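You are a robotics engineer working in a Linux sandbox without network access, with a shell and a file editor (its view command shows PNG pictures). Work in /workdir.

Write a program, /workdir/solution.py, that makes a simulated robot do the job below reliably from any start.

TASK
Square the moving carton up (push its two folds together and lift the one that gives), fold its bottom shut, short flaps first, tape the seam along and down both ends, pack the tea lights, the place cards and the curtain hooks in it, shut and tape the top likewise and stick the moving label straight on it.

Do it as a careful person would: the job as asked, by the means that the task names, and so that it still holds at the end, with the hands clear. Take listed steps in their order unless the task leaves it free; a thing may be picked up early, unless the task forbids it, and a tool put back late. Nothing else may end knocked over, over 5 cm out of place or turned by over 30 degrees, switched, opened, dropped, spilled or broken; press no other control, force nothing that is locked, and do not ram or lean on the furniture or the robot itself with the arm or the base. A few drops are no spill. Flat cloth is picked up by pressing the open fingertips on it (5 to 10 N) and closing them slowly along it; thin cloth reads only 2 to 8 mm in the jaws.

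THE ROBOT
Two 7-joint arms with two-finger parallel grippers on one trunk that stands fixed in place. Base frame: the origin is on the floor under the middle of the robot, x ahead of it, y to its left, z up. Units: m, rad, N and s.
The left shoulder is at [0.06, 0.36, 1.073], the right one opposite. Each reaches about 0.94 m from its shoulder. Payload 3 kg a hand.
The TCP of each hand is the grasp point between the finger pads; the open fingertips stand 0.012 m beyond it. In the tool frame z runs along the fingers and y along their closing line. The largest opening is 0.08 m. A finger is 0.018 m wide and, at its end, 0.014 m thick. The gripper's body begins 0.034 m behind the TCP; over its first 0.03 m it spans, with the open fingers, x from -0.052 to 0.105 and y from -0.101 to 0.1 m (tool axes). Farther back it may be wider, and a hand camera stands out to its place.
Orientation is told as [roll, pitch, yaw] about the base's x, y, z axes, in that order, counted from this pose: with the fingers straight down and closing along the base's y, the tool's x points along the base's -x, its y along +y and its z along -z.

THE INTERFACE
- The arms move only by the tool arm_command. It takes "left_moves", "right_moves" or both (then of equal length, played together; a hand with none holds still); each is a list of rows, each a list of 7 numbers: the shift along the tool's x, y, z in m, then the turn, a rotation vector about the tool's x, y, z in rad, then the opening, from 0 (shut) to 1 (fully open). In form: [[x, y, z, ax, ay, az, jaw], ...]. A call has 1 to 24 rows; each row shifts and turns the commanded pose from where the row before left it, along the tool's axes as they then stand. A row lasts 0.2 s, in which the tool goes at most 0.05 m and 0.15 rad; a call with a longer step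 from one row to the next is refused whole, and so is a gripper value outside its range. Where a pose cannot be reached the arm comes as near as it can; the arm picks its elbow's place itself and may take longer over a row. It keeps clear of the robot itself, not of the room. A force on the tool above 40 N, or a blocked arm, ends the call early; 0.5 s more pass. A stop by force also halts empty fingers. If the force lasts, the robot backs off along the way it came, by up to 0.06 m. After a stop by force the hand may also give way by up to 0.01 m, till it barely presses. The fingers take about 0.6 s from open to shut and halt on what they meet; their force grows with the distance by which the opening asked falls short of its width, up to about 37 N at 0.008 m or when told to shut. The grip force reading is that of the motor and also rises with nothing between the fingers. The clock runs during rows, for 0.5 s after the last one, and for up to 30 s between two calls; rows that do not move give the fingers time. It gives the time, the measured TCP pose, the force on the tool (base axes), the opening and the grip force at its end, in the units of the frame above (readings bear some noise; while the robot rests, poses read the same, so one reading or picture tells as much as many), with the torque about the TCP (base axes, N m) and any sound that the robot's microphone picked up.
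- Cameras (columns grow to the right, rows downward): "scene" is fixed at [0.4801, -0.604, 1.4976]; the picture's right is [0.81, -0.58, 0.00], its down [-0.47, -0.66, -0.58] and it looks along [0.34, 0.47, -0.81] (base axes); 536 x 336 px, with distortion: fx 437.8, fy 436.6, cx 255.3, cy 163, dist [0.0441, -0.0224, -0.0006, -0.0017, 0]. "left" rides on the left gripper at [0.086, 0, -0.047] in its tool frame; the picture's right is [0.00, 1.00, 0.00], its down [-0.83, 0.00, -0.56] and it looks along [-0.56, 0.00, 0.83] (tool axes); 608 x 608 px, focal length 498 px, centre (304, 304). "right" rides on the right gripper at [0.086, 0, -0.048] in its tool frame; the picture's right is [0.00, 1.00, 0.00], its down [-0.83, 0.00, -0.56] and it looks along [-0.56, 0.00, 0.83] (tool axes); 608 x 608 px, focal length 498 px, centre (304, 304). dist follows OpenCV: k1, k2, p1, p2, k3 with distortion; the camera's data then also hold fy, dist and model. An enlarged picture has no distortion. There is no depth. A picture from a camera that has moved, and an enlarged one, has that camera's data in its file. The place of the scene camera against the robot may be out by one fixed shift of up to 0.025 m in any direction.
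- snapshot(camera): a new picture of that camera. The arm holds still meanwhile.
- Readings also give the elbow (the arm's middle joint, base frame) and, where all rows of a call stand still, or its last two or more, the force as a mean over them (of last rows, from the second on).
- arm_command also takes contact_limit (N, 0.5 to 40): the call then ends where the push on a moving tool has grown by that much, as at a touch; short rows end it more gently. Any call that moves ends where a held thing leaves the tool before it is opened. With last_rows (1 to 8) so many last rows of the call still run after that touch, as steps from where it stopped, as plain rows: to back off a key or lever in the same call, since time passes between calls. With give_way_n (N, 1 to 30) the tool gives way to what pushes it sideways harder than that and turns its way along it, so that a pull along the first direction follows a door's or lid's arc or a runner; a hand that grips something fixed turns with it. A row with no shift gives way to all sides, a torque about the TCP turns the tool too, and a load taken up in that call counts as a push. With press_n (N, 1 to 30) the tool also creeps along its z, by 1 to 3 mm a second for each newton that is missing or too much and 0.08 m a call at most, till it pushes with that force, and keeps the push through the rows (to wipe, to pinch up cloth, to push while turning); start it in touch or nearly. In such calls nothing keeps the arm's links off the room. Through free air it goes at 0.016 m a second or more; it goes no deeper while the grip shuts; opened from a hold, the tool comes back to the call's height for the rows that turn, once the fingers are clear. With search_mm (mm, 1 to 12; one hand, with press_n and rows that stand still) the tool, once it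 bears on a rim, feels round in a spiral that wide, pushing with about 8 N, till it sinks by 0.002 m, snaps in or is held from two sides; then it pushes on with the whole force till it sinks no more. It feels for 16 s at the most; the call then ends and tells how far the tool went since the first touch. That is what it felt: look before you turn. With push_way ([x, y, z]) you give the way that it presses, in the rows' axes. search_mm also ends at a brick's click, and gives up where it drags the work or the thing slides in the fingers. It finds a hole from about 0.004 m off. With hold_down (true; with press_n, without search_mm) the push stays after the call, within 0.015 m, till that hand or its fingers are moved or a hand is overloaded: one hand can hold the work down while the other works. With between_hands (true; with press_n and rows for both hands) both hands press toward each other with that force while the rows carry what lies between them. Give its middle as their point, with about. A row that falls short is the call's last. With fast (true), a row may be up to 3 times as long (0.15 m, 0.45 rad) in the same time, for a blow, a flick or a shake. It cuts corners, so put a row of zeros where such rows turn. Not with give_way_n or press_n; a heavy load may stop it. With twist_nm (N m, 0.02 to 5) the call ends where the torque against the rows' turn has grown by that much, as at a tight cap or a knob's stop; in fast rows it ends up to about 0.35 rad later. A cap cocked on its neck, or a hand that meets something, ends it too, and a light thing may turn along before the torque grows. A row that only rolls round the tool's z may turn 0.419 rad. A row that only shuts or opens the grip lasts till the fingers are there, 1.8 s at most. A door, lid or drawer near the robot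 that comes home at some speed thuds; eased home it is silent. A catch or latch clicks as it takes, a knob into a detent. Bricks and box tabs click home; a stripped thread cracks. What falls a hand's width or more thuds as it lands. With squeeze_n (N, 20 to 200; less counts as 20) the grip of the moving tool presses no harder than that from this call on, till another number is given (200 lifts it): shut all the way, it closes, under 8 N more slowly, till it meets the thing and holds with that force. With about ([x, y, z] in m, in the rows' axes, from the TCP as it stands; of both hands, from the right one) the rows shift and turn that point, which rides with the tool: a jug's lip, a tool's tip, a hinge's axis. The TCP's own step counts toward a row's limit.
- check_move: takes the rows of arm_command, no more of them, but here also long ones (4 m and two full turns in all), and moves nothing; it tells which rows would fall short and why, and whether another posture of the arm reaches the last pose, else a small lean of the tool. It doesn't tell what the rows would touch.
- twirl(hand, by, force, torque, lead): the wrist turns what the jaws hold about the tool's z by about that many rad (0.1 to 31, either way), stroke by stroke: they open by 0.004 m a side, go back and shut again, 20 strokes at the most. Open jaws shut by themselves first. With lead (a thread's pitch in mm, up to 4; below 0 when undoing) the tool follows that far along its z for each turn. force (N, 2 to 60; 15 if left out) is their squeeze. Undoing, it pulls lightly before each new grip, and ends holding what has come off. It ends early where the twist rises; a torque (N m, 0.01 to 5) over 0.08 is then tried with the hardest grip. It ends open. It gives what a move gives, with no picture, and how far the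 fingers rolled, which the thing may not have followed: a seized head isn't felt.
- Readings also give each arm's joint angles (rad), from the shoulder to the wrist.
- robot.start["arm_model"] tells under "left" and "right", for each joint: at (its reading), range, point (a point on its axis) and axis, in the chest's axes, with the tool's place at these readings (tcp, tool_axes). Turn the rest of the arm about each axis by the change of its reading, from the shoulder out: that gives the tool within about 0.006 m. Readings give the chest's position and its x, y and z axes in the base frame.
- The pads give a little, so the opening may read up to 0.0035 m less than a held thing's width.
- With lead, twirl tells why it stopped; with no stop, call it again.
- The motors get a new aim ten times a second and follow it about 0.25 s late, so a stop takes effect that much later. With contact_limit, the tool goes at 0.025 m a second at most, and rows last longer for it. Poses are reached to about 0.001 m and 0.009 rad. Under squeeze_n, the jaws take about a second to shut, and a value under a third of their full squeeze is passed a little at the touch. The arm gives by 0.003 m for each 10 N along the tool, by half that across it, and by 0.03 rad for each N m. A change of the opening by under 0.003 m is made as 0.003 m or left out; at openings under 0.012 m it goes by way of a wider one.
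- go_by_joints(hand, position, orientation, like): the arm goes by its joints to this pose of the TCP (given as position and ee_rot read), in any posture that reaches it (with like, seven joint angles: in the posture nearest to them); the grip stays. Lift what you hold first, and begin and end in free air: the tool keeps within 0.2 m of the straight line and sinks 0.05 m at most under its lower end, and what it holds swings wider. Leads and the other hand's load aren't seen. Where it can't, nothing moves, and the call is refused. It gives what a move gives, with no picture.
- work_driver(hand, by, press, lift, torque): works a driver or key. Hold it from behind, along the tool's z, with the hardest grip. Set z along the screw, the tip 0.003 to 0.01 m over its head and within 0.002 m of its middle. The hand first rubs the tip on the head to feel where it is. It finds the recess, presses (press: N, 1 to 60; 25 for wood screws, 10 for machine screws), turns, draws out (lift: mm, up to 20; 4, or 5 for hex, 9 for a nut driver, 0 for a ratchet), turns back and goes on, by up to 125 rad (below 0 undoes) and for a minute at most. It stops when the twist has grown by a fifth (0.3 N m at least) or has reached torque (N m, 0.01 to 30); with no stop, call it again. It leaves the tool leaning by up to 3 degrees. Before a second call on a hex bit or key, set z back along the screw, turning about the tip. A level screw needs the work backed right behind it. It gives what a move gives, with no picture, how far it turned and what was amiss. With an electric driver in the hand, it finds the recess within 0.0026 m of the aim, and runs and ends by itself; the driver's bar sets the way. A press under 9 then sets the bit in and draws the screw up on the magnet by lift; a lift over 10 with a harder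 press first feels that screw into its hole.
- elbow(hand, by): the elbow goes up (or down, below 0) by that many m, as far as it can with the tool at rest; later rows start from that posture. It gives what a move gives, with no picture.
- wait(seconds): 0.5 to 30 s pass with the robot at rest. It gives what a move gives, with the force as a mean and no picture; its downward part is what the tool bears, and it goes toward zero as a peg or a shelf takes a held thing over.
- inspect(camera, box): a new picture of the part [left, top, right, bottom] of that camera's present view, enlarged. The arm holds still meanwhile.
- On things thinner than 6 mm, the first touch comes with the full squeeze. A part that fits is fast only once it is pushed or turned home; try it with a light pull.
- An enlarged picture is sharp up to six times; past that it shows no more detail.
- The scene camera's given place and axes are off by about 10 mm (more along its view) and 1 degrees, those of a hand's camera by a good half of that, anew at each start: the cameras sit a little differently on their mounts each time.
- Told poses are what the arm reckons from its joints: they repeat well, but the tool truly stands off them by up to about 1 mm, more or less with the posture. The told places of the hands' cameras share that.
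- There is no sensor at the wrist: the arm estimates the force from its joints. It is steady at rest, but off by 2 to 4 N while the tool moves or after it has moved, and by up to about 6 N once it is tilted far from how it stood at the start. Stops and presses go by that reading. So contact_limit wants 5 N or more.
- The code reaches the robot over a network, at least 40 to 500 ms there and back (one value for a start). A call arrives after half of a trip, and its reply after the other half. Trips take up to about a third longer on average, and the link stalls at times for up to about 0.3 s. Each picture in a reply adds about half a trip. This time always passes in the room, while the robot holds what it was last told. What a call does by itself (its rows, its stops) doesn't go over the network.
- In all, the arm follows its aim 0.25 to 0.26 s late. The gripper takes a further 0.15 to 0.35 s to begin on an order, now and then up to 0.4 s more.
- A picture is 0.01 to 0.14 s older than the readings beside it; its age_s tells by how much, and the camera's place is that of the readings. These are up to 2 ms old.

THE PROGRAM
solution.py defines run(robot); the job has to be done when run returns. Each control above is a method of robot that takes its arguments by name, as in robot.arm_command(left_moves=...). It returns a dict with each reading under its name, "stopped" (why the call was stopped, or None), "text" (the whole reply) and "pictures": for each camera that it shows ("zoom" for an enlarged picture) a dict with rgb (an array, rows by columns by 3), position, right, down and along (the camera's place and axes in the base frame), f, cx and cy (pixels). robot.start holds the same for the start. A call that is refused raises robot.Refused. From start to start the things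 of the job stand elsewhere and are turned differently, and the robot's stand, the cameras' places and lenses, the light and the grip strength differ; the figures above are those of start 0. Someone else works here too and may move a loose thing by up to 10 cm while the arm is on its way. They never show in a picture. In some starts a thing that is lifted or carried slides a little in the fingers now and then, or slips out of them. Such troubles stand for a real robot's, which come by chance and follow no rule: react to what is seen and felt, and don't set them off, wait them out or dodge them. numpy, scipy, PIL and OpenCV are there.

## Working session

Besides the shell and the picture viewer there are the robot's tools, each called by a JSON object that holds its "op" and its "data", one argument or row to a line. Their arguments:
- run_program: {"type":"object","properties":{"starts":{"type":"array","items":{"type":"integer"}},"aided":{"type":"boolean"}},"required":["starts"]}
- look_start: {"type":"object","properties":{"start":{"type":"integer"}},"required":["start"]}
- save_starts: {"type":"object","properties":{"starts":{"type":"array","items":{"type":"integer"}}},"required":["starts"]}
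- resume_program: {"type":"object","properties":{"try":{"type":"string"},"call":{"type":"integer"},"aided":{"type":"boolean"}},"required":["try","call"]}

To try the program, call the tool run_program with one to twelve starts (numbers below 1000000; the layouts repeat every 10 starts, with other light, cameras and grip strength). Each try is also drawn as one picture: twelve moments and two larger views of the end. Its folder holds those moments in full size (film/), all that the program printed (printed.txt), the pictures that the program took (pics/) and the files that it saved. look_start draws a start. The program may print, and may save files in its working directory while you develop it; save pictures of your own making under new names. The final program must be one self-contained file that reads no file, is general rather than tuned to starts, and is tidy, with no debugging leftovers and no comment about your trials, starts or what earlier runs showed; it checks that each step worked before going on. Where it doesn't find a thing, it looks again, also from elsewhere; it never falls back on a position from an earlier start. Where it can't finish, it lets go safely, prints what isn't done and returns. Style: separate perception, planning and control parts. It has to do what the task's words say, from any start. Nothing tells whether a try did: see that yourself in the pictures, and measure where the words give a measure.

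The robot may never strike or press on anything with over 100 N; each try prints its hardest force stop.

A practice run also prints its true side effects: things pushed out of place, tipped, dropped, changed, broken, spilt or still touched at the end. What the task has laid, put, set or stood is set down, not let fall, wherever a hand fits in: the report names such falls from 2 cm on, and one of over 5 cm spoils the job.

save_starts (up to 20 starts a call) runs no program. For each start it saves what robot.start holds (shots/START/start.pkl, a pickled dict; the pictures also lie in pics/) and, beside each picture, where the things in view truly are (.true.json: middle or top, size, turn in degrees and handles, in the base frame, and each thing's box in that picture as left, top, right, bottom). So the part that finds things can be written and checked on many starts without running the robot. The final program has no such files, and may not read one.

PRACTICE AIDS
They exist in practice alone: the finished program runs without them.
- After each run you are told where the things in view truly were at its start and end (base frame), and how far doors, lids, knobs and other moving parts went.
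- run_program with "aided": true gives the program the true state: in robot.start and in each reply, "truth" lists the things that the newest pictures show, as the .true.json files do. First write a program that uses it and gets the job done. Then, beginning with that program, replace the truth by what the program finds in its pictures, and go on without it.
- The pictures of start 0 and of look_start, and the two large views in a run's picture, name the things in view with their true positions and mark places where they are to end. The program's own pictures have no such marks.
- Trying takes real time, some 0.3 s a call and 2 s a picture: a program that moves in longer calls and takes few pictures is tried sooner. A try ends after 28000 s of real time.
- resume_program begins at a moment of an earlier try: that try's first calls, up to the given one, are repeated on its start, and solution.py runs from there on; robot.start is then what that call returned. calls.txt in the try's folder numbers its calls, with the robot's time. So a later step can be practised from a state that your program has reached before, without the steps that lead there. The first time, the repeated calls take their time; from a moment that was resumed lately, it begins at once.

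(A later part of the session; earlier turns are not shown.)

```bash
cd /workdir && ls && ls dev dev/src && wc -l dev/src/* && cat dev/build.py && cat dev/aid.py && cat dev/rec.py
```

```text
dev
pics
runs
shots
solution.py
start0
v
dev:
aid.py
base0.py
build.py
cf.py
e1.py
e2.py
e3.py
e4.py
ed.py
ik.py
kin.py
lay.py
lib1.py
lib2.py
mont.py
off.py
rec.py
show.py
src
sv.py
t1.py
t10.py
t11.py
t12.py
t2.py
t3.py
t4.py
t5.py
t6.py
t7.py
t8.py
t9.py
util.py
x1.py
x2.py
x3.py

dev/src:
0a_geometry.py
0b_models.py
1a_views.py
2_planning.py
3_control.py
4_job.py
  131 dev/src/0a_geometry.py
  115 dev/src/0b_models.py
   82 dev/src/1a_views.py
  384 dev/src/2_planning.py
  140 dev/src/3_control.py
  364 dev/src/4_job.py
 1216 total
"""build.py [from=RUN:STEP] [last=N] [aid=a,b|none] -> solution.py"""
import sys,glob,pickle,base64
o=dict(a.split('=') for a in sys.argv[1:])
src=''.join(open(f).read() for f in sorted(glob.glob('/workdir/dev/src/*.py')))
state,first,call0='',0,0
if 'from' in o:
    run,first=o['from'].split(':'); first=int(first); d=sorted(glob.glob('/workdir/runs/%s*'%run))[-1]
    call0,st=pickle.load(open(d+'/rec.pkl','rb'))['states'][first]; state=base64.b64encode(st).decode(); print('resume',d.split('/')[-1],'call',call0)
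call0=int(o.get('call',call0))
aid=o.get('aid','scene,flat,carton,gun,pack,label'); aid=[] if aid=='none' else aid.split(',')
src+='SNAP=%r\n'%o.get('snap','').split(',')+'FIRST,LAST,CALL0,AID=%d,%d,%d,%r\nSTATE=%r\n'%(first,int(o.get('last',99)),call0,aid,state)+open('/workdir/dev/rec.py').read()+open('/workdir/dev/aid.py').read()
if 'extra' in o: src+=open(o['extra']).read()
open('/workdir/solution.py','w').write(src); exec(compile(src,'solution.py','exec'),{'__name__':'__main__'})
import base64, traceback, builtins
LOG = []
def print(*a, **k): LOG.append(' '.join(map(str, a)))
REC = None
def short(M): return '(%.3f %.3f %.3f|%.0f)' % (*place(M), heading(M))
def tpose(t, d=0): return frame(t['centre']) @ rz(t['yaw'] + d)
def near_yaw(M, guess): return M if guess is None or M[:3, 0] @ guess[:3, 0] > 0 else M @ rz(180)
def true_flat():
    F = tpose(REC.truth['moving carton'], 90) @ shift(0, -0.08); F[2, 3] = TABLE; return F
def true_gun():
    t = REC.truth['red tape gun']
    if t['tilt'] > 20: return None
    return frame(t['handles'][0]) @ rz(t['yaw'] - 90) @ shift(0.039, 0.238)
def true_carton(guess):
    T = REC.truth; t = T['moving carton']; z = t['centre'][2]; bottom_up = z > 0.84
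    recent = max(('left wall', 'right wall', 'back wall'), key=lambda k: REC.fresh.get(k, -1))
    th = T[recent]['now'] if recent != 'back wall' else 180 - T[recent]['now']
    if bottom_up:
        F = rz(t['yaw'] + 180); c = np.array(t['centre']) - WIDTH / 2 * apply(F, (cos(th), sin(th), 0))
    else:
        F = rz(wrap(t['yaw'], 180)); c = np.array(t['centre']) - WIDTH / 2 * apply(F, (cos(180 - th), sin(180 - th), 0)); th = 180 - th
    c[2] = TABLE + (STANDING if bottom_up else CLOSED)
    C = Carton(near_yaw(frame(c) @ F, guess.pose), th, guess.upper, guess.lower); up = {}
    for k, f in T.items():
        if k.endswith('bottom flap' if bottom_up else 'top flap') and REC.fresh[k] >= REC.calls - 2:
            up[min(FLAPS, key=lambda i: norm(place(C.wall(i)[0])[:2] - f['pivot'][:2]))] = f['now']
    return C.folded(up), up
def told(kind, views, guess, result, **more):
    REC.queries.append(dict(kind=kind, views=[v.index for v in views], guess=pickle.dumps(plain(guess)), result=pickle.dumps(plain(result)), **more))
def plain(x):
    if isinstance(x, (Box, Carton, Scene)): return (type(x).__name__, {k: plain(v) for k, v in x.__dict__.items()})
    if isinstance(x, dict): return {k: plain(v) for k, v in x.items()}
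    return x
def unplain(x):
    if isinstance(x, tuple) and len(x) == 2 and isinstance(x[0], str): return globals()[x[0]](**{k: unplain(v) for k, v in x[1].items()})
    if isinstance(x, dict): return {k: unplain(v) for k, v in x.items()}
    return x
def aid_scene(views):
    T = REC.truth; board = Box(shift(z=0.0005) @ tpose(T['black felt board'], 90), BOARD_SIZE)
    S = Scene(board.pose[0, 3] - 0.2, board, tpose(T['moving label'], 90), true_gun(), {n: Box(tpose(T[n]), PACK_SIZES[n]) for n in PACK_SIZES})
    told('scene', views, None, S); return S
def aid_flat(views, guess):
    F = true_flat(); told('flat', views, guess, F); print('  flat', short(F), '' if guess is None else 'guess ' + short(guess)); return F
def aid_carton(views, guess):
    C, seen = true_carton(guess); told('carton', views, guess, C, seen=seen)
    print('  carton', short(C.pose), 'off', np.round(place(inv(guess.pose) @ C.pose) * 1000).astype(int)[:2], 'corner %.0f' % C.corner, [int(seen[i]) if i in seen else None for i in FLAPS], 'tilt', REC.truth['moving carton']['tilt']); return C
def aid_gun(views, guess, carried=False):
    t = REC.truth['red tape gun']
    if carried:
        print('  gun in hand off', np.round((apply(inv(guess), t['handles'][0]) - (-0.039, -0.238, 0)) * 1000), np.round((apply(inv(guess), t['centre']) - (-0.054, -0.143, 0)) * 1000), REC.calls - REC.fresh['red tape gun']); G = guess
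    else: G = true_gun(); print('  gun', short(G), 'guess', short(guess))
    told('gun', views, guess, G, carried=carried); return G
def aid_pack(views, name, guess):
    B = Box(near_yaw(tpose(REC.truth[name]), guess.pose), PACK_SIZES[name]); told('pack', views, guess, B, name=name); print('  ' + name, short(B.pose), 'guess', short(guess.pose)); return B
def aid_label(views, guess):
    L = tpose(REC.truth['moving label'], 90); told('label', views, guess, L); return L
for _n in AID: globals()['find_' + _n] = globals()['aid_' + _n]
_look = Job.look
def look(self, *hands):
    views = _look(self, *hands)
    for i, v in enumerate(views): v.index = len(REC.log) - len(views) + i
    return views
Job.look = look
_move = Arms.move
def move(self, *a, **k):
    import sys; f = sys._getframe(1)
    while f.f_code.co_name in ('together', 'grip', 'move'): f = f.f_back
    n = len(self.heard)
    try: return _move(self, *a, **k)
    finally:
        line = ''
        for h in HANDS:
            F = self.force(h); e = (place(self.pose(h)) - place(self.aim[h])) * 1000
            if norm(F) > 6.5 or norm(e) > 3.5: line += ' %s F%s e%s' % (h[0], np.round(F).astype(int), np.round(e).astype(int))
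        if f.f_code.co_name in SNAP:
            REC.snapshot(camera='scene'); t = REC.truth['moving carton']
            line += ' | p%d c%s y%.0f t%.0f w%s' % (len(REC.log), np.round(t['centre'], 3), t['yaw'], t['tilt'], [round(REC.truth[k]['now']) for k in ('left wall', 'right wall') if REC.fresh.get(k) == REC.calls]) + ' tea %s' % REC.truth['tea lights']['centre'][:2]
        if line or self.heard[n:]: print('   #%d %s:%d' % (REC.calls + CALL0, f.f_code.co_name, f.f_lineno), line, ' '.join(sorted(set(self.heard[n:].replace('heard:', ' ').split()))))
Arms.move = move
STATE_KEYS = ('mount', 'scene', 'flat', 'carton', 'work', 'packed')
def run(robot):
    global REC
    REC = Recorder(robot); REC.queries = []; job = Job(REC); states = {}
    if STATE:
        st = pickle.loads(base64.b64decode(STATE)); job.arms.posture = st.pop('posture'); aim = st.pop('aim'); job.arms.aim = {h: aim[h] if apart(aim[h], job.arms.aim[h])[0] < 0.02 else job.arms.aim[h] for h in HANDS}; job.arms.jaw = st.pop('jaw'); REC.truth = {**st.pop('truth'), **REC.truth}; REC.fresh = {k: -9 for k in REC.truth}
        for k, v in st.items(): setattr(job, k, unplain(v))
    try:
        for i, (name, step) in list(enumerate(job.steps()))[FIRST:LAST]:
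            if i > FIRST: job.arms.take(REC.wait(seconds=0.5))
            states[i] = (REC.calls + CALL0, pickle.dumps(dict({k: plain(getattr(job, k)) for k in STATE_KEYS}, posture=job.arms.posture, aim=job.arms.aim, jaw=job.arms.jaw, truth=REC.truth)))
            REC.tag = name; print('== %d %s (call %d, %.0f s)' % (i, name, REC.calls + CALL0, job.arms.reply['time'])); step()
        job.arms.take(REC.wait(seconds=0.5))
        states[i + 1] = (REC.calls + CALL0, pickle.dumps(dict({k: plain(getattr(job, k)) for k in STATE_KEYS}, posture=job.arms.posture, aim=job.arms.aim, jaw=job.arms.jaw, truth=REC.truth)))
    except Exception as e:
        print('FAILED', repr(e), [(f.name, f.lineno) for f in traceback.extract_tb(e.__traceback__)][1:4], *(np.round(job.arms.reply[h + '_joint angles'], 1) for h in HANDS)); REC.snapshot(camera='scene'); REC.log.pop()
    REC.save(mount=job.mount, states=states, queries=REC.queries); open('log.txt', 'w').write('\n'.join(LOG) + '\n'); builtins.print(LOG[-1][:200])
import pickle
np.set_printoptions(precision=3, suppress=True, linewidth=170)
class Recorder:
    """dev only: logs pictures' places and the truth"""
    def __init__(s, robot):
        s._r = robot; s.start = robot.start; s.Refused = robot.Refused; s.truth = {}; s.log = []; s.calls = 0; s.tag = ''; s.fresh = {}
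        s.note(robot.start); s.last = robot.start
    def note(s, r):
        for t in r.get('truth') or []:
            s.truth[t['name'].replace('moving carton ', '')] = t; s.fresh[t['name'].replace('moving carton ', '')] = s.calls
    def __getattr__(s, name):
        f = getattr(s._r, name)
        def call(**kw):
            r = f(**kw); s.calls += 1; s.note(r)
            if 'left_position' in r: s.last = r
            if name == 'snapshot':
                p = r['pictures'][kw['camera']]
                s.log.append(dict(call=s.calls, tag=s.tag, camera=kw['camera'], position=np.array(p['position']), truth=r.get('truth'), reply={k: v for k, v in s.last.items() if k not in ('pictures', 'truth', 'text', 'arm_model')}))
            return r
        return call
    def save(s, **more):
        pickle.dump(dict(log=s.log, **more), open('rec.pkl', 'wb'))
```

```bash
cd /workdir && cat dev/src/0a_geometry.py dev/src/0b_models.py dev/src/1a_views.py
```

```text
"""Erect a moving carton, tape its bottom, pack it, tape its top and label it.

Parts: geometry, perception (what is where), planning (hand poses for each
step), control (arm motion) and the job, which looks, acts and checks in turn.
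Lengths are in m and angles in degrees; poses are 4 x 4 matrices in the base frame.
"""
import itertools
from dataclasses import dataclass, replace

import cv2
import numpy as np
from numpy.linalg import inv, norm
from scipy.optimize import least_squares
from scipy.spatial.transform import Rotation

# ---------------------------------------------------------------------------
# Geometry
# ---------------------------------------------------------------------------

X, Y, Z = np.eye(3)
HANDS = ('left', 'right')
SIDE = {'left': 1, 'right': -1}


def sin(degrees):
    return np.sin(np.radians(degrees))


def cos(degrees):
    return np.cos(np.radians(degrees))


def wrap(degrees, period=360):
    return (degrees + period / 2) % period - period / 2


def unit(vector):
    vector = np.asarray(vector, float)
    return vector / norm(vector, axis=-1, keepdims=True)


def frame(origin=(0, 0, 0), axes=np.eye(3)):
    pose = np.eye(4)
    pose[:3, :3], pose[:3, 3] = axes, origin
    return pose


def shift(x=0.0, y=0.0, z=0.0):
    return frame((x, y, z))


def rx(degrees):
    c, s = cos(degrees), sin(degrees)
    return frame(axes=[[1, 0, 0], [0, c, -s], [0, s, c]])


def ry(degrees):
    c, s = cos(degrees), sin(degrees)
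    return frame(axes=[[c, 0, s], [0, 1, 0], [-s, 0, c]])


def rz(degrees):
    c, s = cos(degrees), sin(degrees)
    return frame(axes=[[c, -s, 0], [s, c, 0], [0, 0, 1]])


def nudge(change):
    """The pose for a shift (m) followed by a rotation vector (degrees)."""
    return frame(change[:3], cv2.Rodrigues(np.radians(change[3:6]))[0])


def apply(pose, points):
    return np.asarray(points, float) @ pose[:3, :3].T + pose[:3, 3]


def place(pose):
    return pose[:3, 3].copy()


def heading(pose):
    return np.degrees(np.arctan2(pose[1, 0], pose[0, 0]))


def turn_between(first, second):
    """The rotation vector (rad, in the first pose's axes) that leads to the second."""
    return Rotation.from_matrix(first[:3, :3].T @ second[:3, :3]).as_rotvec()


def apart(first, second):
    """The distance and the angle between two poses."""
    return norm(place(first) - place(second)), np.degrees(norm(turn_between(first, second)))


def between(first, second, share):
    turn = Rotation.from_rotvec(share * turn_between(first, second)).as_matrix()
    return frame(place(first) + share * (place(second) - place(first)), first[:3, :3] @ turn)


def pointing(along, camera_side):
    """Tool axes with the fingers along one direction and the camera toward the other."""
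    z = unit(along)
    x = unit(camera_side - z * np.dot(camera_side, z))
    return frame(axes=np.column_stack([x, np.cross(z, x), z]))


def span(first, last, step):
    """Evenly spaced values from first to last, at most step apart."""
    return np.linspace(first, last, int(np.ceil(abs(last - first) / step - 1e-9)) + 1)


@dataclass
class Box:
    pose: np.ndarray
    size: tuple

    def distance(self, points):
        """How far each point lies outside the box (below 0 inside)."""
        beyond = np.abs(apply(inv(self.pose), points)) - np.array(self.size) / 2
        return norm(np.maximum(beyond, 0), axis=-1) + np.minimum(beyond.max(axis=-1), 0)

    def corners(self):
        signs = np.array(list(itertools.product((-1, 1), repeat=3)))
        return apply(self.pose, signs * np.array(self.size) / 2)


def box_from(pose, x, y, z):
    """The box that covers these ranges in the axes of a pose."""
    ranges = np.array([x, y, z], float)
    return Box(pose @ frame(ranges.mean(axis=1)), tuple(np.abs(ranges[:, 1] - ranges[:, 0])))


# ---------------------------------------------------------------------------
# What the things and the hands measure
# ---------------------------------------------------------------------------

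TABLE = 0.74
BOARD_SIZE = (0.35, 0.26, 0.009)
BOARD_TOP = TABLE + BOARD_SIZE[2]
PACK_SIZES = {'tea lights': (0.082, 0.042, 0.042), 'place cards': (0.095, 0.052, 0.030),
              'curtain hooks': (0.075, 0.045, 0.034)}
LABEL_SIZE = (0.114, 0.076)
LABEL_HEIGHT = 0.824

# The carton: between the middles of its walls, and from the middle of a wall to its hinges.
LENGTH, WIDTH, FLAP, PLY = 0.223, 0.164, 0.080, 0.0035
LONG_HINGE, SHORT_HINGE, FACE = 0.051, 0.047, 0.049
STANDING, CLOSED = LONG_HINGE + FLAP, LONG_HINGE + PLY / 2
FLAT_WIDTH = 0.383
FLAPS = NEAR, FAR, LEFT, RIGHT = range(4)

# The tape gun, from the middle of its roller; it lies on its side, the handle toward -y.
ROLLER_RADIUS, ROLL_RADIUS, ROLL_CENTRE = 0.012, 0.0545, (-0.0625, -0.1065)
HANDLE = (-0.050, -0.028), (-0.297, -0.168), (-0.017, 0.017)
GUN_HEIGHT = TABLE + 0.029

OPENING, TIP, FINGER = 0.08, 0.012, 0.009
SHOULDER = {hand: np.array([0.06, 0.36 * SIDE[hand], 1.073]) for hand in HANDS}
CAMERA = shift(0.086, 0, -0.047) @ ry(-34.26) @ rz(90)


def hand_boxes(pose, gap, fingers=True):
    parts = [((-0.024, 0.024), (-0.101, 0.101), (-0.105, -0.034)),
             ((-0.052, 0.0), (-0.018, 0.018), (-0.080, -0.042)),
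             ((0.0, 0.112), (-0.018, 0.018), (-0.080, -0.047)),
             ((-0.047, 0.047), (-0.047, 0.047), (-0.300, -0.105))]
    for side in (1, -1) if fingers else ():
        parts.append(((-FINGER, FINGER), (side * gap / 2, side * (gap / 2 + 0.014)), (-0.008, TIP)))
        parts.append(((-0.011, 0.011), (side * gap / 2, side * (gap / 2 + 0.024)), (-0.034, -0.008)))
    return [box_from(pose, *part) for part in parts]


def gun_boxes(pose):
    """Boxes that cover the handle, the roll and the head."""
    hub = pose @ shift(*ROLL_CENTRE)
    roll = [box_from(hub @ rz(turn), (-0.052, 0.052), (-0.0215, 0.0215), (-0.029, 0.024))
            for turn in (0, 45, 90, 135)]
    return [box_from(pose, *HANDLE), box_from(pose, (-0.05, 0.012), (-0.06, 0.012), (-0.029, 0.026)),
            Box(hub, (0.028, 0.028, 0.058)), *roll]


def feeder_box(label):
    return box_from(label, (-0.034, 0.086), (-0.060, 0.060), (BOARD_TOP - LABEL_HEIGHT, 0))


def label_box(label):
    return Box(label, (*LABEL_SIZE, 0.0004))


@dataclass(frozen=True)
class Carton:
    """The opened carton: x runs along its seam and z toward the flaps called upper."""

    pose: np.ndarray
    corner: float = 90.0
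    upper: tuple = (0.0, 0.0, 0.0, 0.0)
    lower: tuple = (0.0, 0.0, 0.0, 0.0)

    @property
    def face(self):
        """The middle of the plane in which the upper flaps are hinged."""
        return self.pose @ shift(z=FACE)

    def folded(self, angles):
        return replace(self, upper=tuple(angles.get(flap, old) for flap, old in enumerate(self.upper)))

    def wall(self, flap):
        """A wall's middle, with x along it and y inward, and its length."""
        if flap in (NEAR, FAR):
            side = 1 if flap == FAR else -1
            return self.pose @ shift(side * LENGTH / 2) @ rz(self.corner + 90 - 90 * side), WIDTH
        side = 1 if flap == LEFT else -1
        middle = side * WIDTH / 2 * np.array([cos(self.corner), sin(self.corner)])
        return self.pose @ shift(*middle) @ rz(90 + 90 * side), LENGTH

    def flap_box(self, flap, end=1):
        wall, length = self.wall(flap)
        hinge = SHORT_HINGE if flap in (NEAR, FAR) else LONG_HINGE
        angle = (self.upper if end > 0 else self.lower)[flap]
        half = length / 2 - (0.0055 if flap in (NEAR, FAR) else 0.0015)
        return box_from(wall @ shift(z=end * hinge) @ rx(-end * angle),
                        (-half, half), (-PLY / 2, PLY / 2), (0, end * FLAP))

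    def boxes(self):
        walls = []
        for flap in FLAPS:
            wall, length = self.wall(flap)
            height = 2 * (SHORT_HINGE if flap in (NEAR, FAR) else LONG_HINGE)
            walls.append(Box(wall, (length + (-PLY if flap in (NEAR, FAR) else PLY), PLY, height)))
        return walls + [self.flap_box(flap, end) for end in (1, -1) for flap in FLAPS]


@dataclass
class Scene:
    """What lies on the table besides the carton."""

    table_edge: float
    board: Box
    label: np.ndarray
    gun: np.ndarray
    packs: dict

    def obstacles(self, without=None):
        packs = [box for name, box in self.packs.items() if name != without]
        return [self.board, feeder_box(self.label), label_box(self.label), *gun_boxes(self.gun), *packs]


# ---------------------------------------------------------------------------
# Perception: pictures and the cameras' mounts
# ---------------------------------------------------------------------------

class View:
    """A picture of a hand's camera, with the place that it was taken from."""

    def __init__(self, picture, hand, hands, mount=np.eye(4)):
        self.hand, self.hands = hand, hands
        self.rgb = np.ascontiguousarray(picture['rgb'], np.uint8)
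        self.f, self.centre = float(picture['f']), np.array([picture['cx'], picture['cy']]) - 0.5
        axes = np.column_stack([picture[name] for name in ('right', 'down', 'along')])
        self.told = frame(picture['position'], Rotation.from_matrix(axes).as_matrix())
        self.remount(mount)

    def remount(self, mount):
        self.pose = self.told @ mount
        self.inverse = inv(self.pose)
        self.eye = place(self.pose)

    def pixels(self, points):
        local = apply(self.inverse, points)
        return self.centre + self.f * local[..., :2] / np.maximum(local[..., 2:], 1e-3)

    def directions(self, pixels):
        """The rays through pixels, in the camera's axes."""
        plane = (np.asarray(pixels, float) - self.centre) / self.f
        return unit(np.concatenate([plane, np.ones_like(plane[..., :1])], axis=-1))

    def on_level(self, pixels, height):
        """Where the rays through pixels meet a level plane."""
        rays = self.directions(pixels) @ self.pose[:3, :3].T
        return self.eye + rays * (height - self.eye[2]) / np.minimum(rays[..., 2:], -1e-3)


def matched_rays(views):
    """For each pair of views, the rays of the features that both show."""
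    sift = cv2.SIFT_create(2500, contrastThreshold=0.015)
    features = []
    for view in views:
        points, traits = sift.detectAndCompute(cv2.cvtColor(view.rgb, cv2.COLOR_RGB2GRAY), None)
        features.append((view.directions([point.pt for point in points]), traits))
    pairs = []
    for i, j in itertools.combinations(range(len(views)), 2):
        matches = cv2.BFMatcher().knnMatch(features[i][1], features[j][1], k=2)
        index = np.array([(a.queryIdx, a.trainIdx) for a, b in matches if a.distance < 0.75 * b.distance])
        if len(index):
            pairs.append((views[i], views[j], features[i][0][index[:, 0]], features[j][0][index[:, 1]]))
    return pairs


def calibrate(views):
    """How each hand's camera sits off its told place: its rays must meet those of the other views."""
    spread = np.tile([0.005] * 3 + [0.5] * 3, 2)

    def mounts(values):
        return dict(zip(HANDS, map(nudge, (values * spread).reshape(2, 6))))

    def misses(values, pairs):
        mount, result = mounts(values), []
        for first, second, first_rays, second_rays in pairs:
            a, b = first.told @ mount[first.hand], second.told @ mount[second.hand]
            base = place(b) - place(a)
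            rays_a, rays_b = first_rays @ a[:3, :3].T, second_rays @ b[:3, :3].T
            normal_a, normal_b = np.cross(base, rays_a), np.cross(base, rays_b)
            scale = np.hypot(norm(normal_a, axis=1), norm(normal_b, axis=1))
            result.append(first.f * np.sum(normal_a * rays_b, axis=1) / scale)
        return result

    matches, values = matched_rays(views), np.zeros(12)
    for gate in (20, 6, 2.5, 2):
        pairs = [(a, b, rays_a[abs(miss) < gate], rays_b[abs(miss) < gate])
                 for (a, b, rays_a, rays_b), miss in zip(matches, misses(values, matches))]

        def residuals(values):
            weighted = [miss * min(1, (20 / max(len(miss), 1)) ** 0.5) for miss in misses(values, pairs)]
            return np.concatenate(weighted + [values])

        values = least_squares(residuals, values, loss='soft_l1', f_scale=gate / 4).x
    return mounts(values), sum(len(pair[2]) for pair in pairs)
```

```bash
cd /workdir && cat dev/src/2_planning.py
```

```text
# ---------------------------------------------------------------------------
# Planning
# ---------------------------------------------------------------------------

GUN_GRIP = shift(-0.039, -0.190) @ pointing(-Z, -Y)
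OVERFOLD, ROLLING_HEIGHT = 135, 0.245
TABLE_BOX = box_from(np.eye(4), (0, 2), (-1, 1), (0, TABLE))


def down(camera_side):
    """The tool with its fingertips at the origin, pointing down."""
    return pointing(-Z, camera_side) @ shift(z=-TIP)


def fingertips(face, x, y, height, lean=0.0, camera_side=Y):
    """The fingertips at a point over a face, the wrist leaning toward the face's +y."""
    return face @ shift(x, y, height) @ rx(-lean) @ down(camera_side)


def raised(pose, height):
    return shift(z=height) @ pose


def viewpoint(target, azimuth, pitch, distance):
    """The tool pose from which the hand's camera looks at a target."""
    camera = frame(target) @ rz(azimuth) @ ry(pitch) @ shift(-distance) @ ry(90) @ rz(90)
    return camera @ inv(CAMERA)


def reach_margin(hand, pose):
    """By how much the arm could stretch further at a pose."""
    wrist = apply(pose, (0, 0, -0.21)) - SHOULDER[hand]
    along = wrist @ pose[:3, 2]
    return 0.719 - np.hypot(along, norm(wrist - along * pose[:3, 2]) - 0.088)


def vantage(hand, target, pitch=50, distance=0.5):
    """A viewpoint on the hand's own side, drawn back as far as the arm needs."""
    poses = [viewpoint(target, -55 * SIDE[hand], pitch, distance + extra) for extra in span(0, 0.2, 0.02)]
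    return max(poses, key=lambda pose: min(reach_margin(hand, pose), 0.04))


def wrist_angle(hand, pose):
    """About where the last joint stands for a hand that points down."""
    back = SHOULDER[hand] - place(pose)
    return (heading(pose) - np.degrees(np.arctan2(back[1], back[0])) + 225) % 360 - 225


def wrist_can_turn(hand, pose):
    return -195 < wrist_angle(hand, pose) < 108


def turning_way(hand, start, goal):
    """Waypoints for a hand that points down, turning the way that its last joint allows."""
    turn = wrap(heading(goal) - heading(start))
    turn += 360 * round((wrist_angle(hand, goal) - wrist_angle(hand, start) - turn) / 360)
    unturned = goal.copy()
    unturned[:3, :3] = rz(-turn)[:3, :3] @ goal[:3, :3]
    way = [between(start, unturned, share) for share in (1 / 3, 2 / 3)]
    return [frame(place(pose), rz(turn * share)[:3, :3] @ pose[:3, :3]) for pose, share in zip(way, (1 / 3, 2 / 3))] + [goal]


def skin(boxes, step=0.012):
    """Points on the surfaces of boxes."""
    points = []
    for box in boxes:
        half = np.array(box.size) / 2
        grid = np.stack(np.meshgrid(*(span(-h, h, step) for h in half)), axis=-1).reshape(-1, 3)
        points.append(apply(box.pose, grid[(np.abs(grid) > half - 1e-6).any(axis=1)]))
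    return np.vstack(points)


def clearance(points, obstacles):
    middle = points.mean(axis=0)
    radius = norm(points - middle, axis=1).max()
    near = [box for box in obstacles if box.distance(middle) < radius + 0.05]
    return min([0.05] + [box.distance(points).min() for box in near])


def best_of(candidates, cost, margins):
    """The candidate whose cost plus shortfall of margins is least; margins come cheapest first."""
    best, least = None, np.inf
    for candidate in sorted(candidates, key=cost):
        total = cost(candidate)
        if total >= least:
            break
        for margin in margins(candidate):
            total += 1000 * min(margin, 0) ** 2 - min(margin, 0)
            if total >= least:
                break
        else:
            best, least = candidate, total
    return best


# -- squaring up

def fold_grip(middle, length, rise, left_lean, right_lean, roll=0.0):
    """Both hands, each with an edge of its fingertips on one of the carton's two folds."""
    half = np.array([0, cos(rise), -sin(rise)]) * length / 2
    return {'left': middle @ ry(roll) @ frame(half) @ rx(-left_lean) @ down(Y) @ shift(FINGER),
            'right': middle @ frame(-half) @ ry(0.69 * roll) @ rx(right_lean) @ down(Y) @ shift(-FINGER)}


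def flat_grip(flat, width, lift=0.0, height=0.0):
    """The hands at the folds of the flat carton, the right one lifted."""
    left, right = 0.0036 + height, 0.0078 + height + lift
    rise = np.degrees(np.arctan2(right - left, width))
    return fold_grip(flat @ shift(z=(left + right) / 2), np.hypot(width, right - left), rise, 9, 12)


def diagonal(corner):
    """The distance between the two folds at this angle between the walls."""
    return np.hypot(LENGTH + WIDTH * cos(corner), WIDTH * sin(corner))


def opening_path(flat, spot):
    """From the half-opened carton: lift it and push the folds on, well past square, since it springs back."""
    path = []
    for share, height, corner, rise, left_lean, right_lean in (
            (0.0, 0.049, 48, 15, 9, 12), (0.0, 0.079, 51, 14, 9, 20), (0.2, 0.149, 54, 10, 20, 30),
            (0.6, 0.199, 59, 5, 40, 45), (1.0, 0.219, 66, 0, 60, 60), (1.0, 0.229, 85, 0, 88, 88),
            (1.0, ROLLING_HEIGHT, OVERFOLD, 0, 88, 88)):
        middle = between(flat, spot, share)
        middle[2, 3] = TABLE + height
        path.append(fold_grip(middle, diagonal(corner), rise, left_lean, right_lean))
    return path


def level_grip(spot, height, length, roll=90):
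    """Both hands level at the folds; at a roll of 90 degrees the carton stands on its flaps."""
    return fold_grip(spot @ shift(z=height), length, 0, 88, 88, roll)


def plan_flat_place(flat, scene):
    """Where near its present place the flat carton can be opened."""
    obstacles, hand = scene.obstacles(), skin(hand_boxes(np.eye(4), 0.048))
    sheet = skin([box_from(np.eye(4), (-0.131, 0.131), (-FLAT_WIDTH / 2, FLAT_WIDTH / 2), (0.004, 0.004))])

    def moved(change):
        return shift(*change[:2]) @ flat @ rz(change[2])

    def margins(change):
        grips = [flat_grip(moved(change), width) for width in (FLAT_WIDTH + 0.011, 0.347)]
        yield moved(change)[0, 3] - scene.table_edge - 0.05
        yield from (reach_margin(side, grips[1][side]) - 0.012 for side in HANDS)
        yield clearance(apply(moved(change), sheet), obstacles) - 0.006
        yield from (clearance(apply(grip[side], hand), obstacles) - 0.005 for grip in grips for side in HANDS)

    def cost(change):
        size = np.hypot(*change[:2]) + 0.002 * abs(change[2])
        return 0.05 * size + 0.003 * (size > 1e-6)

    changes = itertools.product(span(-0.16, 0.06, 0.01), span(-0.1, 0.1, 0.01), span(-25, 25, 5))
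    return moved(best_of(changes, cost, margins))


def plan_standing_spot(work, scene):
    """Where the carton is set down with both hands level at its folds."""
    obstacles, hand = scene.obstacles(), skin(hand_boxes(np.eye(4), 0.048))
    footprint = skin([box_from(np.eye(4), (-0.185, 0.185), (-0.085, 0.085), (0.004, 0.004)),
                      box_from(np.eye(4), (-0.15, 0.15), (-0.14, 0.14), (0.004, 0.004))], 0.02)

    def spot(change):
        return shift(*change[:2]) @ frame(place(work)) @ rz(change[2])

    def margins(change):
        grips = [level_grip(spot(change), STANDING, length) for length in (diagonal(OVERFOLD), diagonal(90) + 0.012)]
        yield spot(change)[0, 3] - scene.table_edge - 0.07
        yield from (reach_margin(side, grip[side]) - 0.015 for side in HANDS for grip in grips)
        yield clearance(apply(spot(change), footprint), obstacles) - 0.01
        yield from (clearance(apply(grip[side], hand), obstacles) - 0.015 for side in HANDS for grip in grips)

    changes = itertools.product(span(-0.04, 0.04, 0.02), span(-0.14, 0.1, 0.01), span(-10, 20, 5))
    return spot(best_of(changes, lambda c: 0.02 * np.hypot(*c[:2]) + 1e-4 * abs(c[2]), margins))


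# -- flaps

def crease_path(carton, flap):
    """Shut fingertips that ride on a short flap's free edge and fold it in; they also pin the carton."""
    hinge = carton.wall(flap)[0] @ shift(z=SHORT_HINGE)
    axes = frame(axes=carton.pose[:3, :3]) @ rx(25) @ down(Y)

    def at(angle, radius=FLAP - 0.002):
        return frame(apply(hinge, (0, radius * sin(angle), radius * cos(angle) + 0.002 * sin(angle) + 0.006))) @ axes

    arc = [at(angle) for angle in span(carton.upper[flap], 100, 5)]
    above = raised(arc[0], carton.face[2, 3] + 0.15 - arc[0][2, 3])
    return [above, raised(arc[0], 0.009)], arc


def short_flap_hold(face, height=-0.001):
    """The open right hand on the free edges of both short flaps."""
    return fingertips(face, 0, -0.004, height, -27)


def long_flap_push(face, hand, angle):
    """A nearly level hand on the outside of the long flap on its side."""
    radius = np.interp(angle, (0, 45, 60, 75), (0.074, 0.055, 0.052, 0.048))
    across = WIDTH / 2 + 0.001 - radius * sin(angle) + 0.002 * cos(angle)
    height = 0.002 + radius * cos(angle) + 0.010 * sin(angle)
    return fingertips(face, 0, SIDE[hand] * across, height, SIDE[hand] * np.interp(angle, (60, 88), (80, 70)))


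def long_flap_press(face, angle, off=0.0):
    """The left hand's fingertips flat on the outside of the left long flap."""
    lean = max(90 - angle, 15)
    off += PLY / 2 + FINGER * sin(lean + angle - 90)
    return fingertips(face, 0, WIDTH / 2 - 0.062 * sin(angle) + off * cos(angle),
                      LONG_HINGE - FACE + 0.062 * cos(angle) + off * sin(angle), lean)


def beside_long_flap(face, hand):
    """The way of a hand from above to the outside of its long flap."""
    upright = long_flap_push(face, hand, 0)
    return [shift(0, SIDE[hand] * 0.05, 0.12) @ upright, shift(y=SIDE[hand] * 0.05) @ upright]


def long_flap_hold(face, angle, extra=0.0):
    """The left hand and its jaw across the seam at the near end, a finger on each long flap."""
    pose = face @ shift(-0.075, 0, 0.008 + 0.067 * cos(angle) + extra) @ ry(-25) @ down(-X)
    return pose, min(1.0, (WIDTH + 0.002 - 0.134 * sin(angle)) / OPENING)


def side_hold(face, height):
    """The left hand on the left long flap, beside the path of the tape gun."""
    return fingertips(face, -0.02, 0.06, height + 0.003, 20)


def splay_grip(face, across, height):
    return {hand: fingertips(face, 0, SIDE[hand] * across, height, SIDE[hand] * 20, SIDE[hand] * Y)
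            for hand in HANDS}


# -- taping

def gun_at(face, x, height, slant):
    """The gun over the seam, its roller at (x, height), the handle slanting up toward the robot."""
    return face @ shift(x, 0, height) @ ry(slant) @ frame(axes=np.column_stack([-Z, X, -Y]))


END = (LENGTH + PLY) / 2 + ROLLER_RADIUS
TOP = CLOSED - FACE + ROLLER_RADIUS
LEG = -0.043
UPRIGHT, LOW = 87.5, 25.5

# Stations of the roller (x, height, slant). They lie inside the carton by what the arm and the
# grip give, which is more across the handle than along it.
TAPE_START = END - 0.012, LEG, UPRIGHT
TAPE_OVER_FAR_END = (END - 0.012, TOP - 0.013, UPRIGHT), (END - 0.019, TOP - 0.005, UPRIGHT), (0.045, TOP - 0.005, UPRIGHT)
TAPE_ALONG = (0.02, TOP - 0.006, 80), (-0.02, TOP - 0.008, 60), (-0.07, TOP - 0.011, 35), (-0.105, TOP - 0.010, LOW)
TAPE_DOWN_NEAR_END = (-END, TOP - 0.009, LOW), (-END, -0.008, LOW), (0.008 - END, -0.014, LOW), (0.008 - END, LEG, LOW)
TAPE_PARTING = (-END - 0.01, LEG, 35), (-END - 0.025, LEG + 0.01, 40), (-END - 0.025, 0.08, 40)


# -- turning over

def rolled(ground, roll, clear=0.0):
    """The carton rolled away from the robot over a place; at roll 0 its open flaps are down."""
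    height = (LENGTH + PLY) / 2 * sin(roll) + max(STANDING * cos(roll), -CLOSED * cos(roll))
    return ground @ shift(z=height + clear) @ ry(roll)


def wall_grip(ground, roll, clear, gap, second=False):
    """Both hands level against the long walls, for the first or the second quarter turn."""
    spot = apply(rolled(ground, roll, clear), (-0.05, 0, -0.036 if second else 0.022))
    spin = roll - (180 if second else 45)
    lean = 13 * cos(spin)
    across = (WIDTH + PLY) / 2 + gap + FINGER * abs(sin(lean))
    return {hand: frame(spot, ground[:3, :3]) @ ry(spin) @ shift(y=side * across) @ rx(side * lean)
            @ pointing(-side * Y, Z) @ shift(z=-TIP) for hand, side in SIDE.items()}


# -- packing and labelling

PACK_LEAN, PACK_DEPTH = 15, 0.014


def in_carton(face, x, height, tilt=0.0, y=0.0):
    """The right hand inside the carton, the fingertips this far over its floor."""
    return face @ shift(x, y, height - FACE - SHORT_HINGE + PLY / 2) @ ry(tilt) @ rx(PACK_LEAN) @ down(Y)


def stow_path(carton, name, under):
    """The way of a held pack into the carton: the tea lights to the near end, the others onto the middle."""
    rest = PACK_SIZES[name][2] - PACK_DEPTH
    if name == 'tea lights':
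        stations = [(0, 0.093, 0), (-0.02, 0.063, 15), (-0.045, 0.048, 32), (-0.047, rest + 0.008, 32)]
    else:
        stations = [(0.002, 0.1, 0), (0.002, under + rest, 0)]
    hand, walls = skin(hand_boxes(np.eye(4), 0.06)), carton.boxes()[:8]
    y = max(span(-0.02, 0.01, 0.002),
            key=lambda y: min(0.008, clearance(apply(in_carton(carton.face, *stations[-1], y), hand), walls[2:4] + walls[6:]))
            - 0.01 * abs(y))
    return [in_carton(carton.face, *station, y) for station in [(0, 0.22, 0), *stations]]


def pack_grasp(pack, turn, lean, tilt=0.0, offset=0.0):
    """A grasp across a pack's width, the wrist leaning away from the camera."""
    top = pack.pose @ rz(turn) @ shift(offset, 0, pack.size[2] / 2 - PACK_DEPTH)
    return top @ rx(tilt) @ ry(-lean) @ down(X)


def plan_grasp(hand, pack, obstacles, leans, tilts=(0,)):
    """The plainest grasp of a pack that the arm reaches and that touches nothing else, or None."""
    points = skin(hand_boxes(np.eye(4), pack.size[1] + 0.02))

    def margins(choice):
        pose = pack_grasp(pack, *choice)
        yield 0 if wrist_can_turn(hand, pose) else -1
        yield min(reach_margin(hand, pose), reach_margin(hand, raised(pose, 0.18))) - 0.015
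        for height in span(0, 0.12, 0.03):
            yield clearance(apply(raised(pose, height), points), obstacles + [TABLE_BOX]) - 0.008

    def cost(choice):
        turn, lean, tilt, offset = choice
        return 1e-6 * abs(wrap(heading(pack.pose) + turn - 90)) + 2e-5 * abs(lean) + 1e-4 * abs(tilt) + 0.03 * abs(offset)

    choices = itertools.product((0, 180), leans, tilts, (0, -0.012, 0.012))
    choice = best_of(choices, cost, margins)
    return pack_grasp(pack, *choice) if min(margins(choice)) > -0.005 else None


def plan_relay(hand, pack, grasp, board, obstacles):
    """A free place on the board where a pack can be put so that the right hand gets at it."""
    held = inv(pack.pose) @ grasp
    points = skin(hand_boxes(np.eye(4), pack.size[1] + 0.02))

    def placed(spot):
        pose = board.pose @ shift(spot[0], spot[1], (BOARD_SIZE[2] + pack.size[2]) / 2) @ rz(spot[2])
        return Box(pose, pack.size)

    def margins(spot):
        box = placed(spot)
        grasps = (hand, box.pose @ held), ('right', pack_grasp(box, 0 if spot[2] > 0 else 180, PACK_LEAN))
        yield from (0 if wrist_can_turn(*grasp) else -1 for grasp in grasps)
        yield from (reach_margin(side, raised(pose, height)) - 0.022 for side, pose in grasps for height in (0, 0.18))
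        yield clearance(skin([box]), obstacles) - 0.015
        for (_, pose), height in itertools.product(grasps, span(0, 0.12, 0.04)):
            yield clearance(apply(raised(pose, height), points), obstacles) - 0.014

    spots = itertools.product(span(-0.145, -0.025, 0.01), span(-0.095, 0.045, 0.01), (90, -90, 60, -120))
    return placed(best_of(spots, lambda spot: 0.005 * (spot[0] + spot[1] + 1) + 2e-4 * (abs(spot[2]) != 90), margins))


def label_grip(surface, x, height):
    """The left hand at the near end of a label, one finger over it and one under it."""
    return surface @ shift(x, 0, height) @ ry(-40) @ down(Y)


def label_dab(surface, x, height):
    """The right hand's fingertips across a label."""
    return surface @ shift(x, 0, height + 0.003) @ rz(15) @ ry(20) @ down(X)


def plan_work_place(scene):
    """The place on the table where both arms can do every step on the carton."""
    obstacles, hand = scene.obstacles(), skin(hand_boxes(np.eye(4), 0.04))
    body = skin([box_from(np.eye(4), (-0.13, 0.13), (-0.085, 0.085), (0.0, 0.05))], 0.02)
    bottom, top = (shift(z=height + FACE) for height in (STANDING, CLOSED))
    grips = [wall_grip(np.eye(4), roll, 0, 0.012, second) for roll, second in
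             ((0, False), (90, False), (90, True), (135, True), (180, True))]
    poses = {'left': [long_flap_hold(top, 90)[0], side_hold(top, 0), long_flap_press(top, 90), splay_grip(top, 0.055, 0.06)['left'],
                      label_grip(top @ shift(y=0.04), 0.006, 0.09), *(grip['left'] for grip in grips)],
             'right': [gun_at(top, END + 0.012, LEG, UPRIGHT) @ GUN_GRIP, in_carton(top, -0.047, 0.037, 32),
                       gun_at(bottom, END + 0.012, 0.04, UPRIGHT) @ GUN_GRIP]}

    def ground(spot):
        return shift(*spot[:2], TABLE) @ rz(spot[2])

    def margins(spot):
        yield spot[0] - 0.085 - scene.table_edge
        reaches = [reach_margin(side, ground(spot) @ pose) for side in HANDS for pose in poses[side]]
        yield from (min(reach - 0.018, 0.25 * (reach - 0.045)) for reach in reaches)
        yield 2 * (clearance(apply(ground(spot), body), obstacles) - 0.045)
        for grip in grips[2:]:
            yield from (2 * (clearance(apply(ground(spot) @ grip[side], hand), obstacles) - 0.01) for side in HANDS)

    spots = itertools.product(span(0.62, 0.74, 0.01), span(-0.4, -0.1, 0.01), span(-15, 10, 2.5))
    return ground(best_of(spots, lambda spot: 0.01 * np.hypot(spot[0] - 0.67, spot[1] + 0.22) + 2e-5 * abs(spot[2]),
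                          margins))
```

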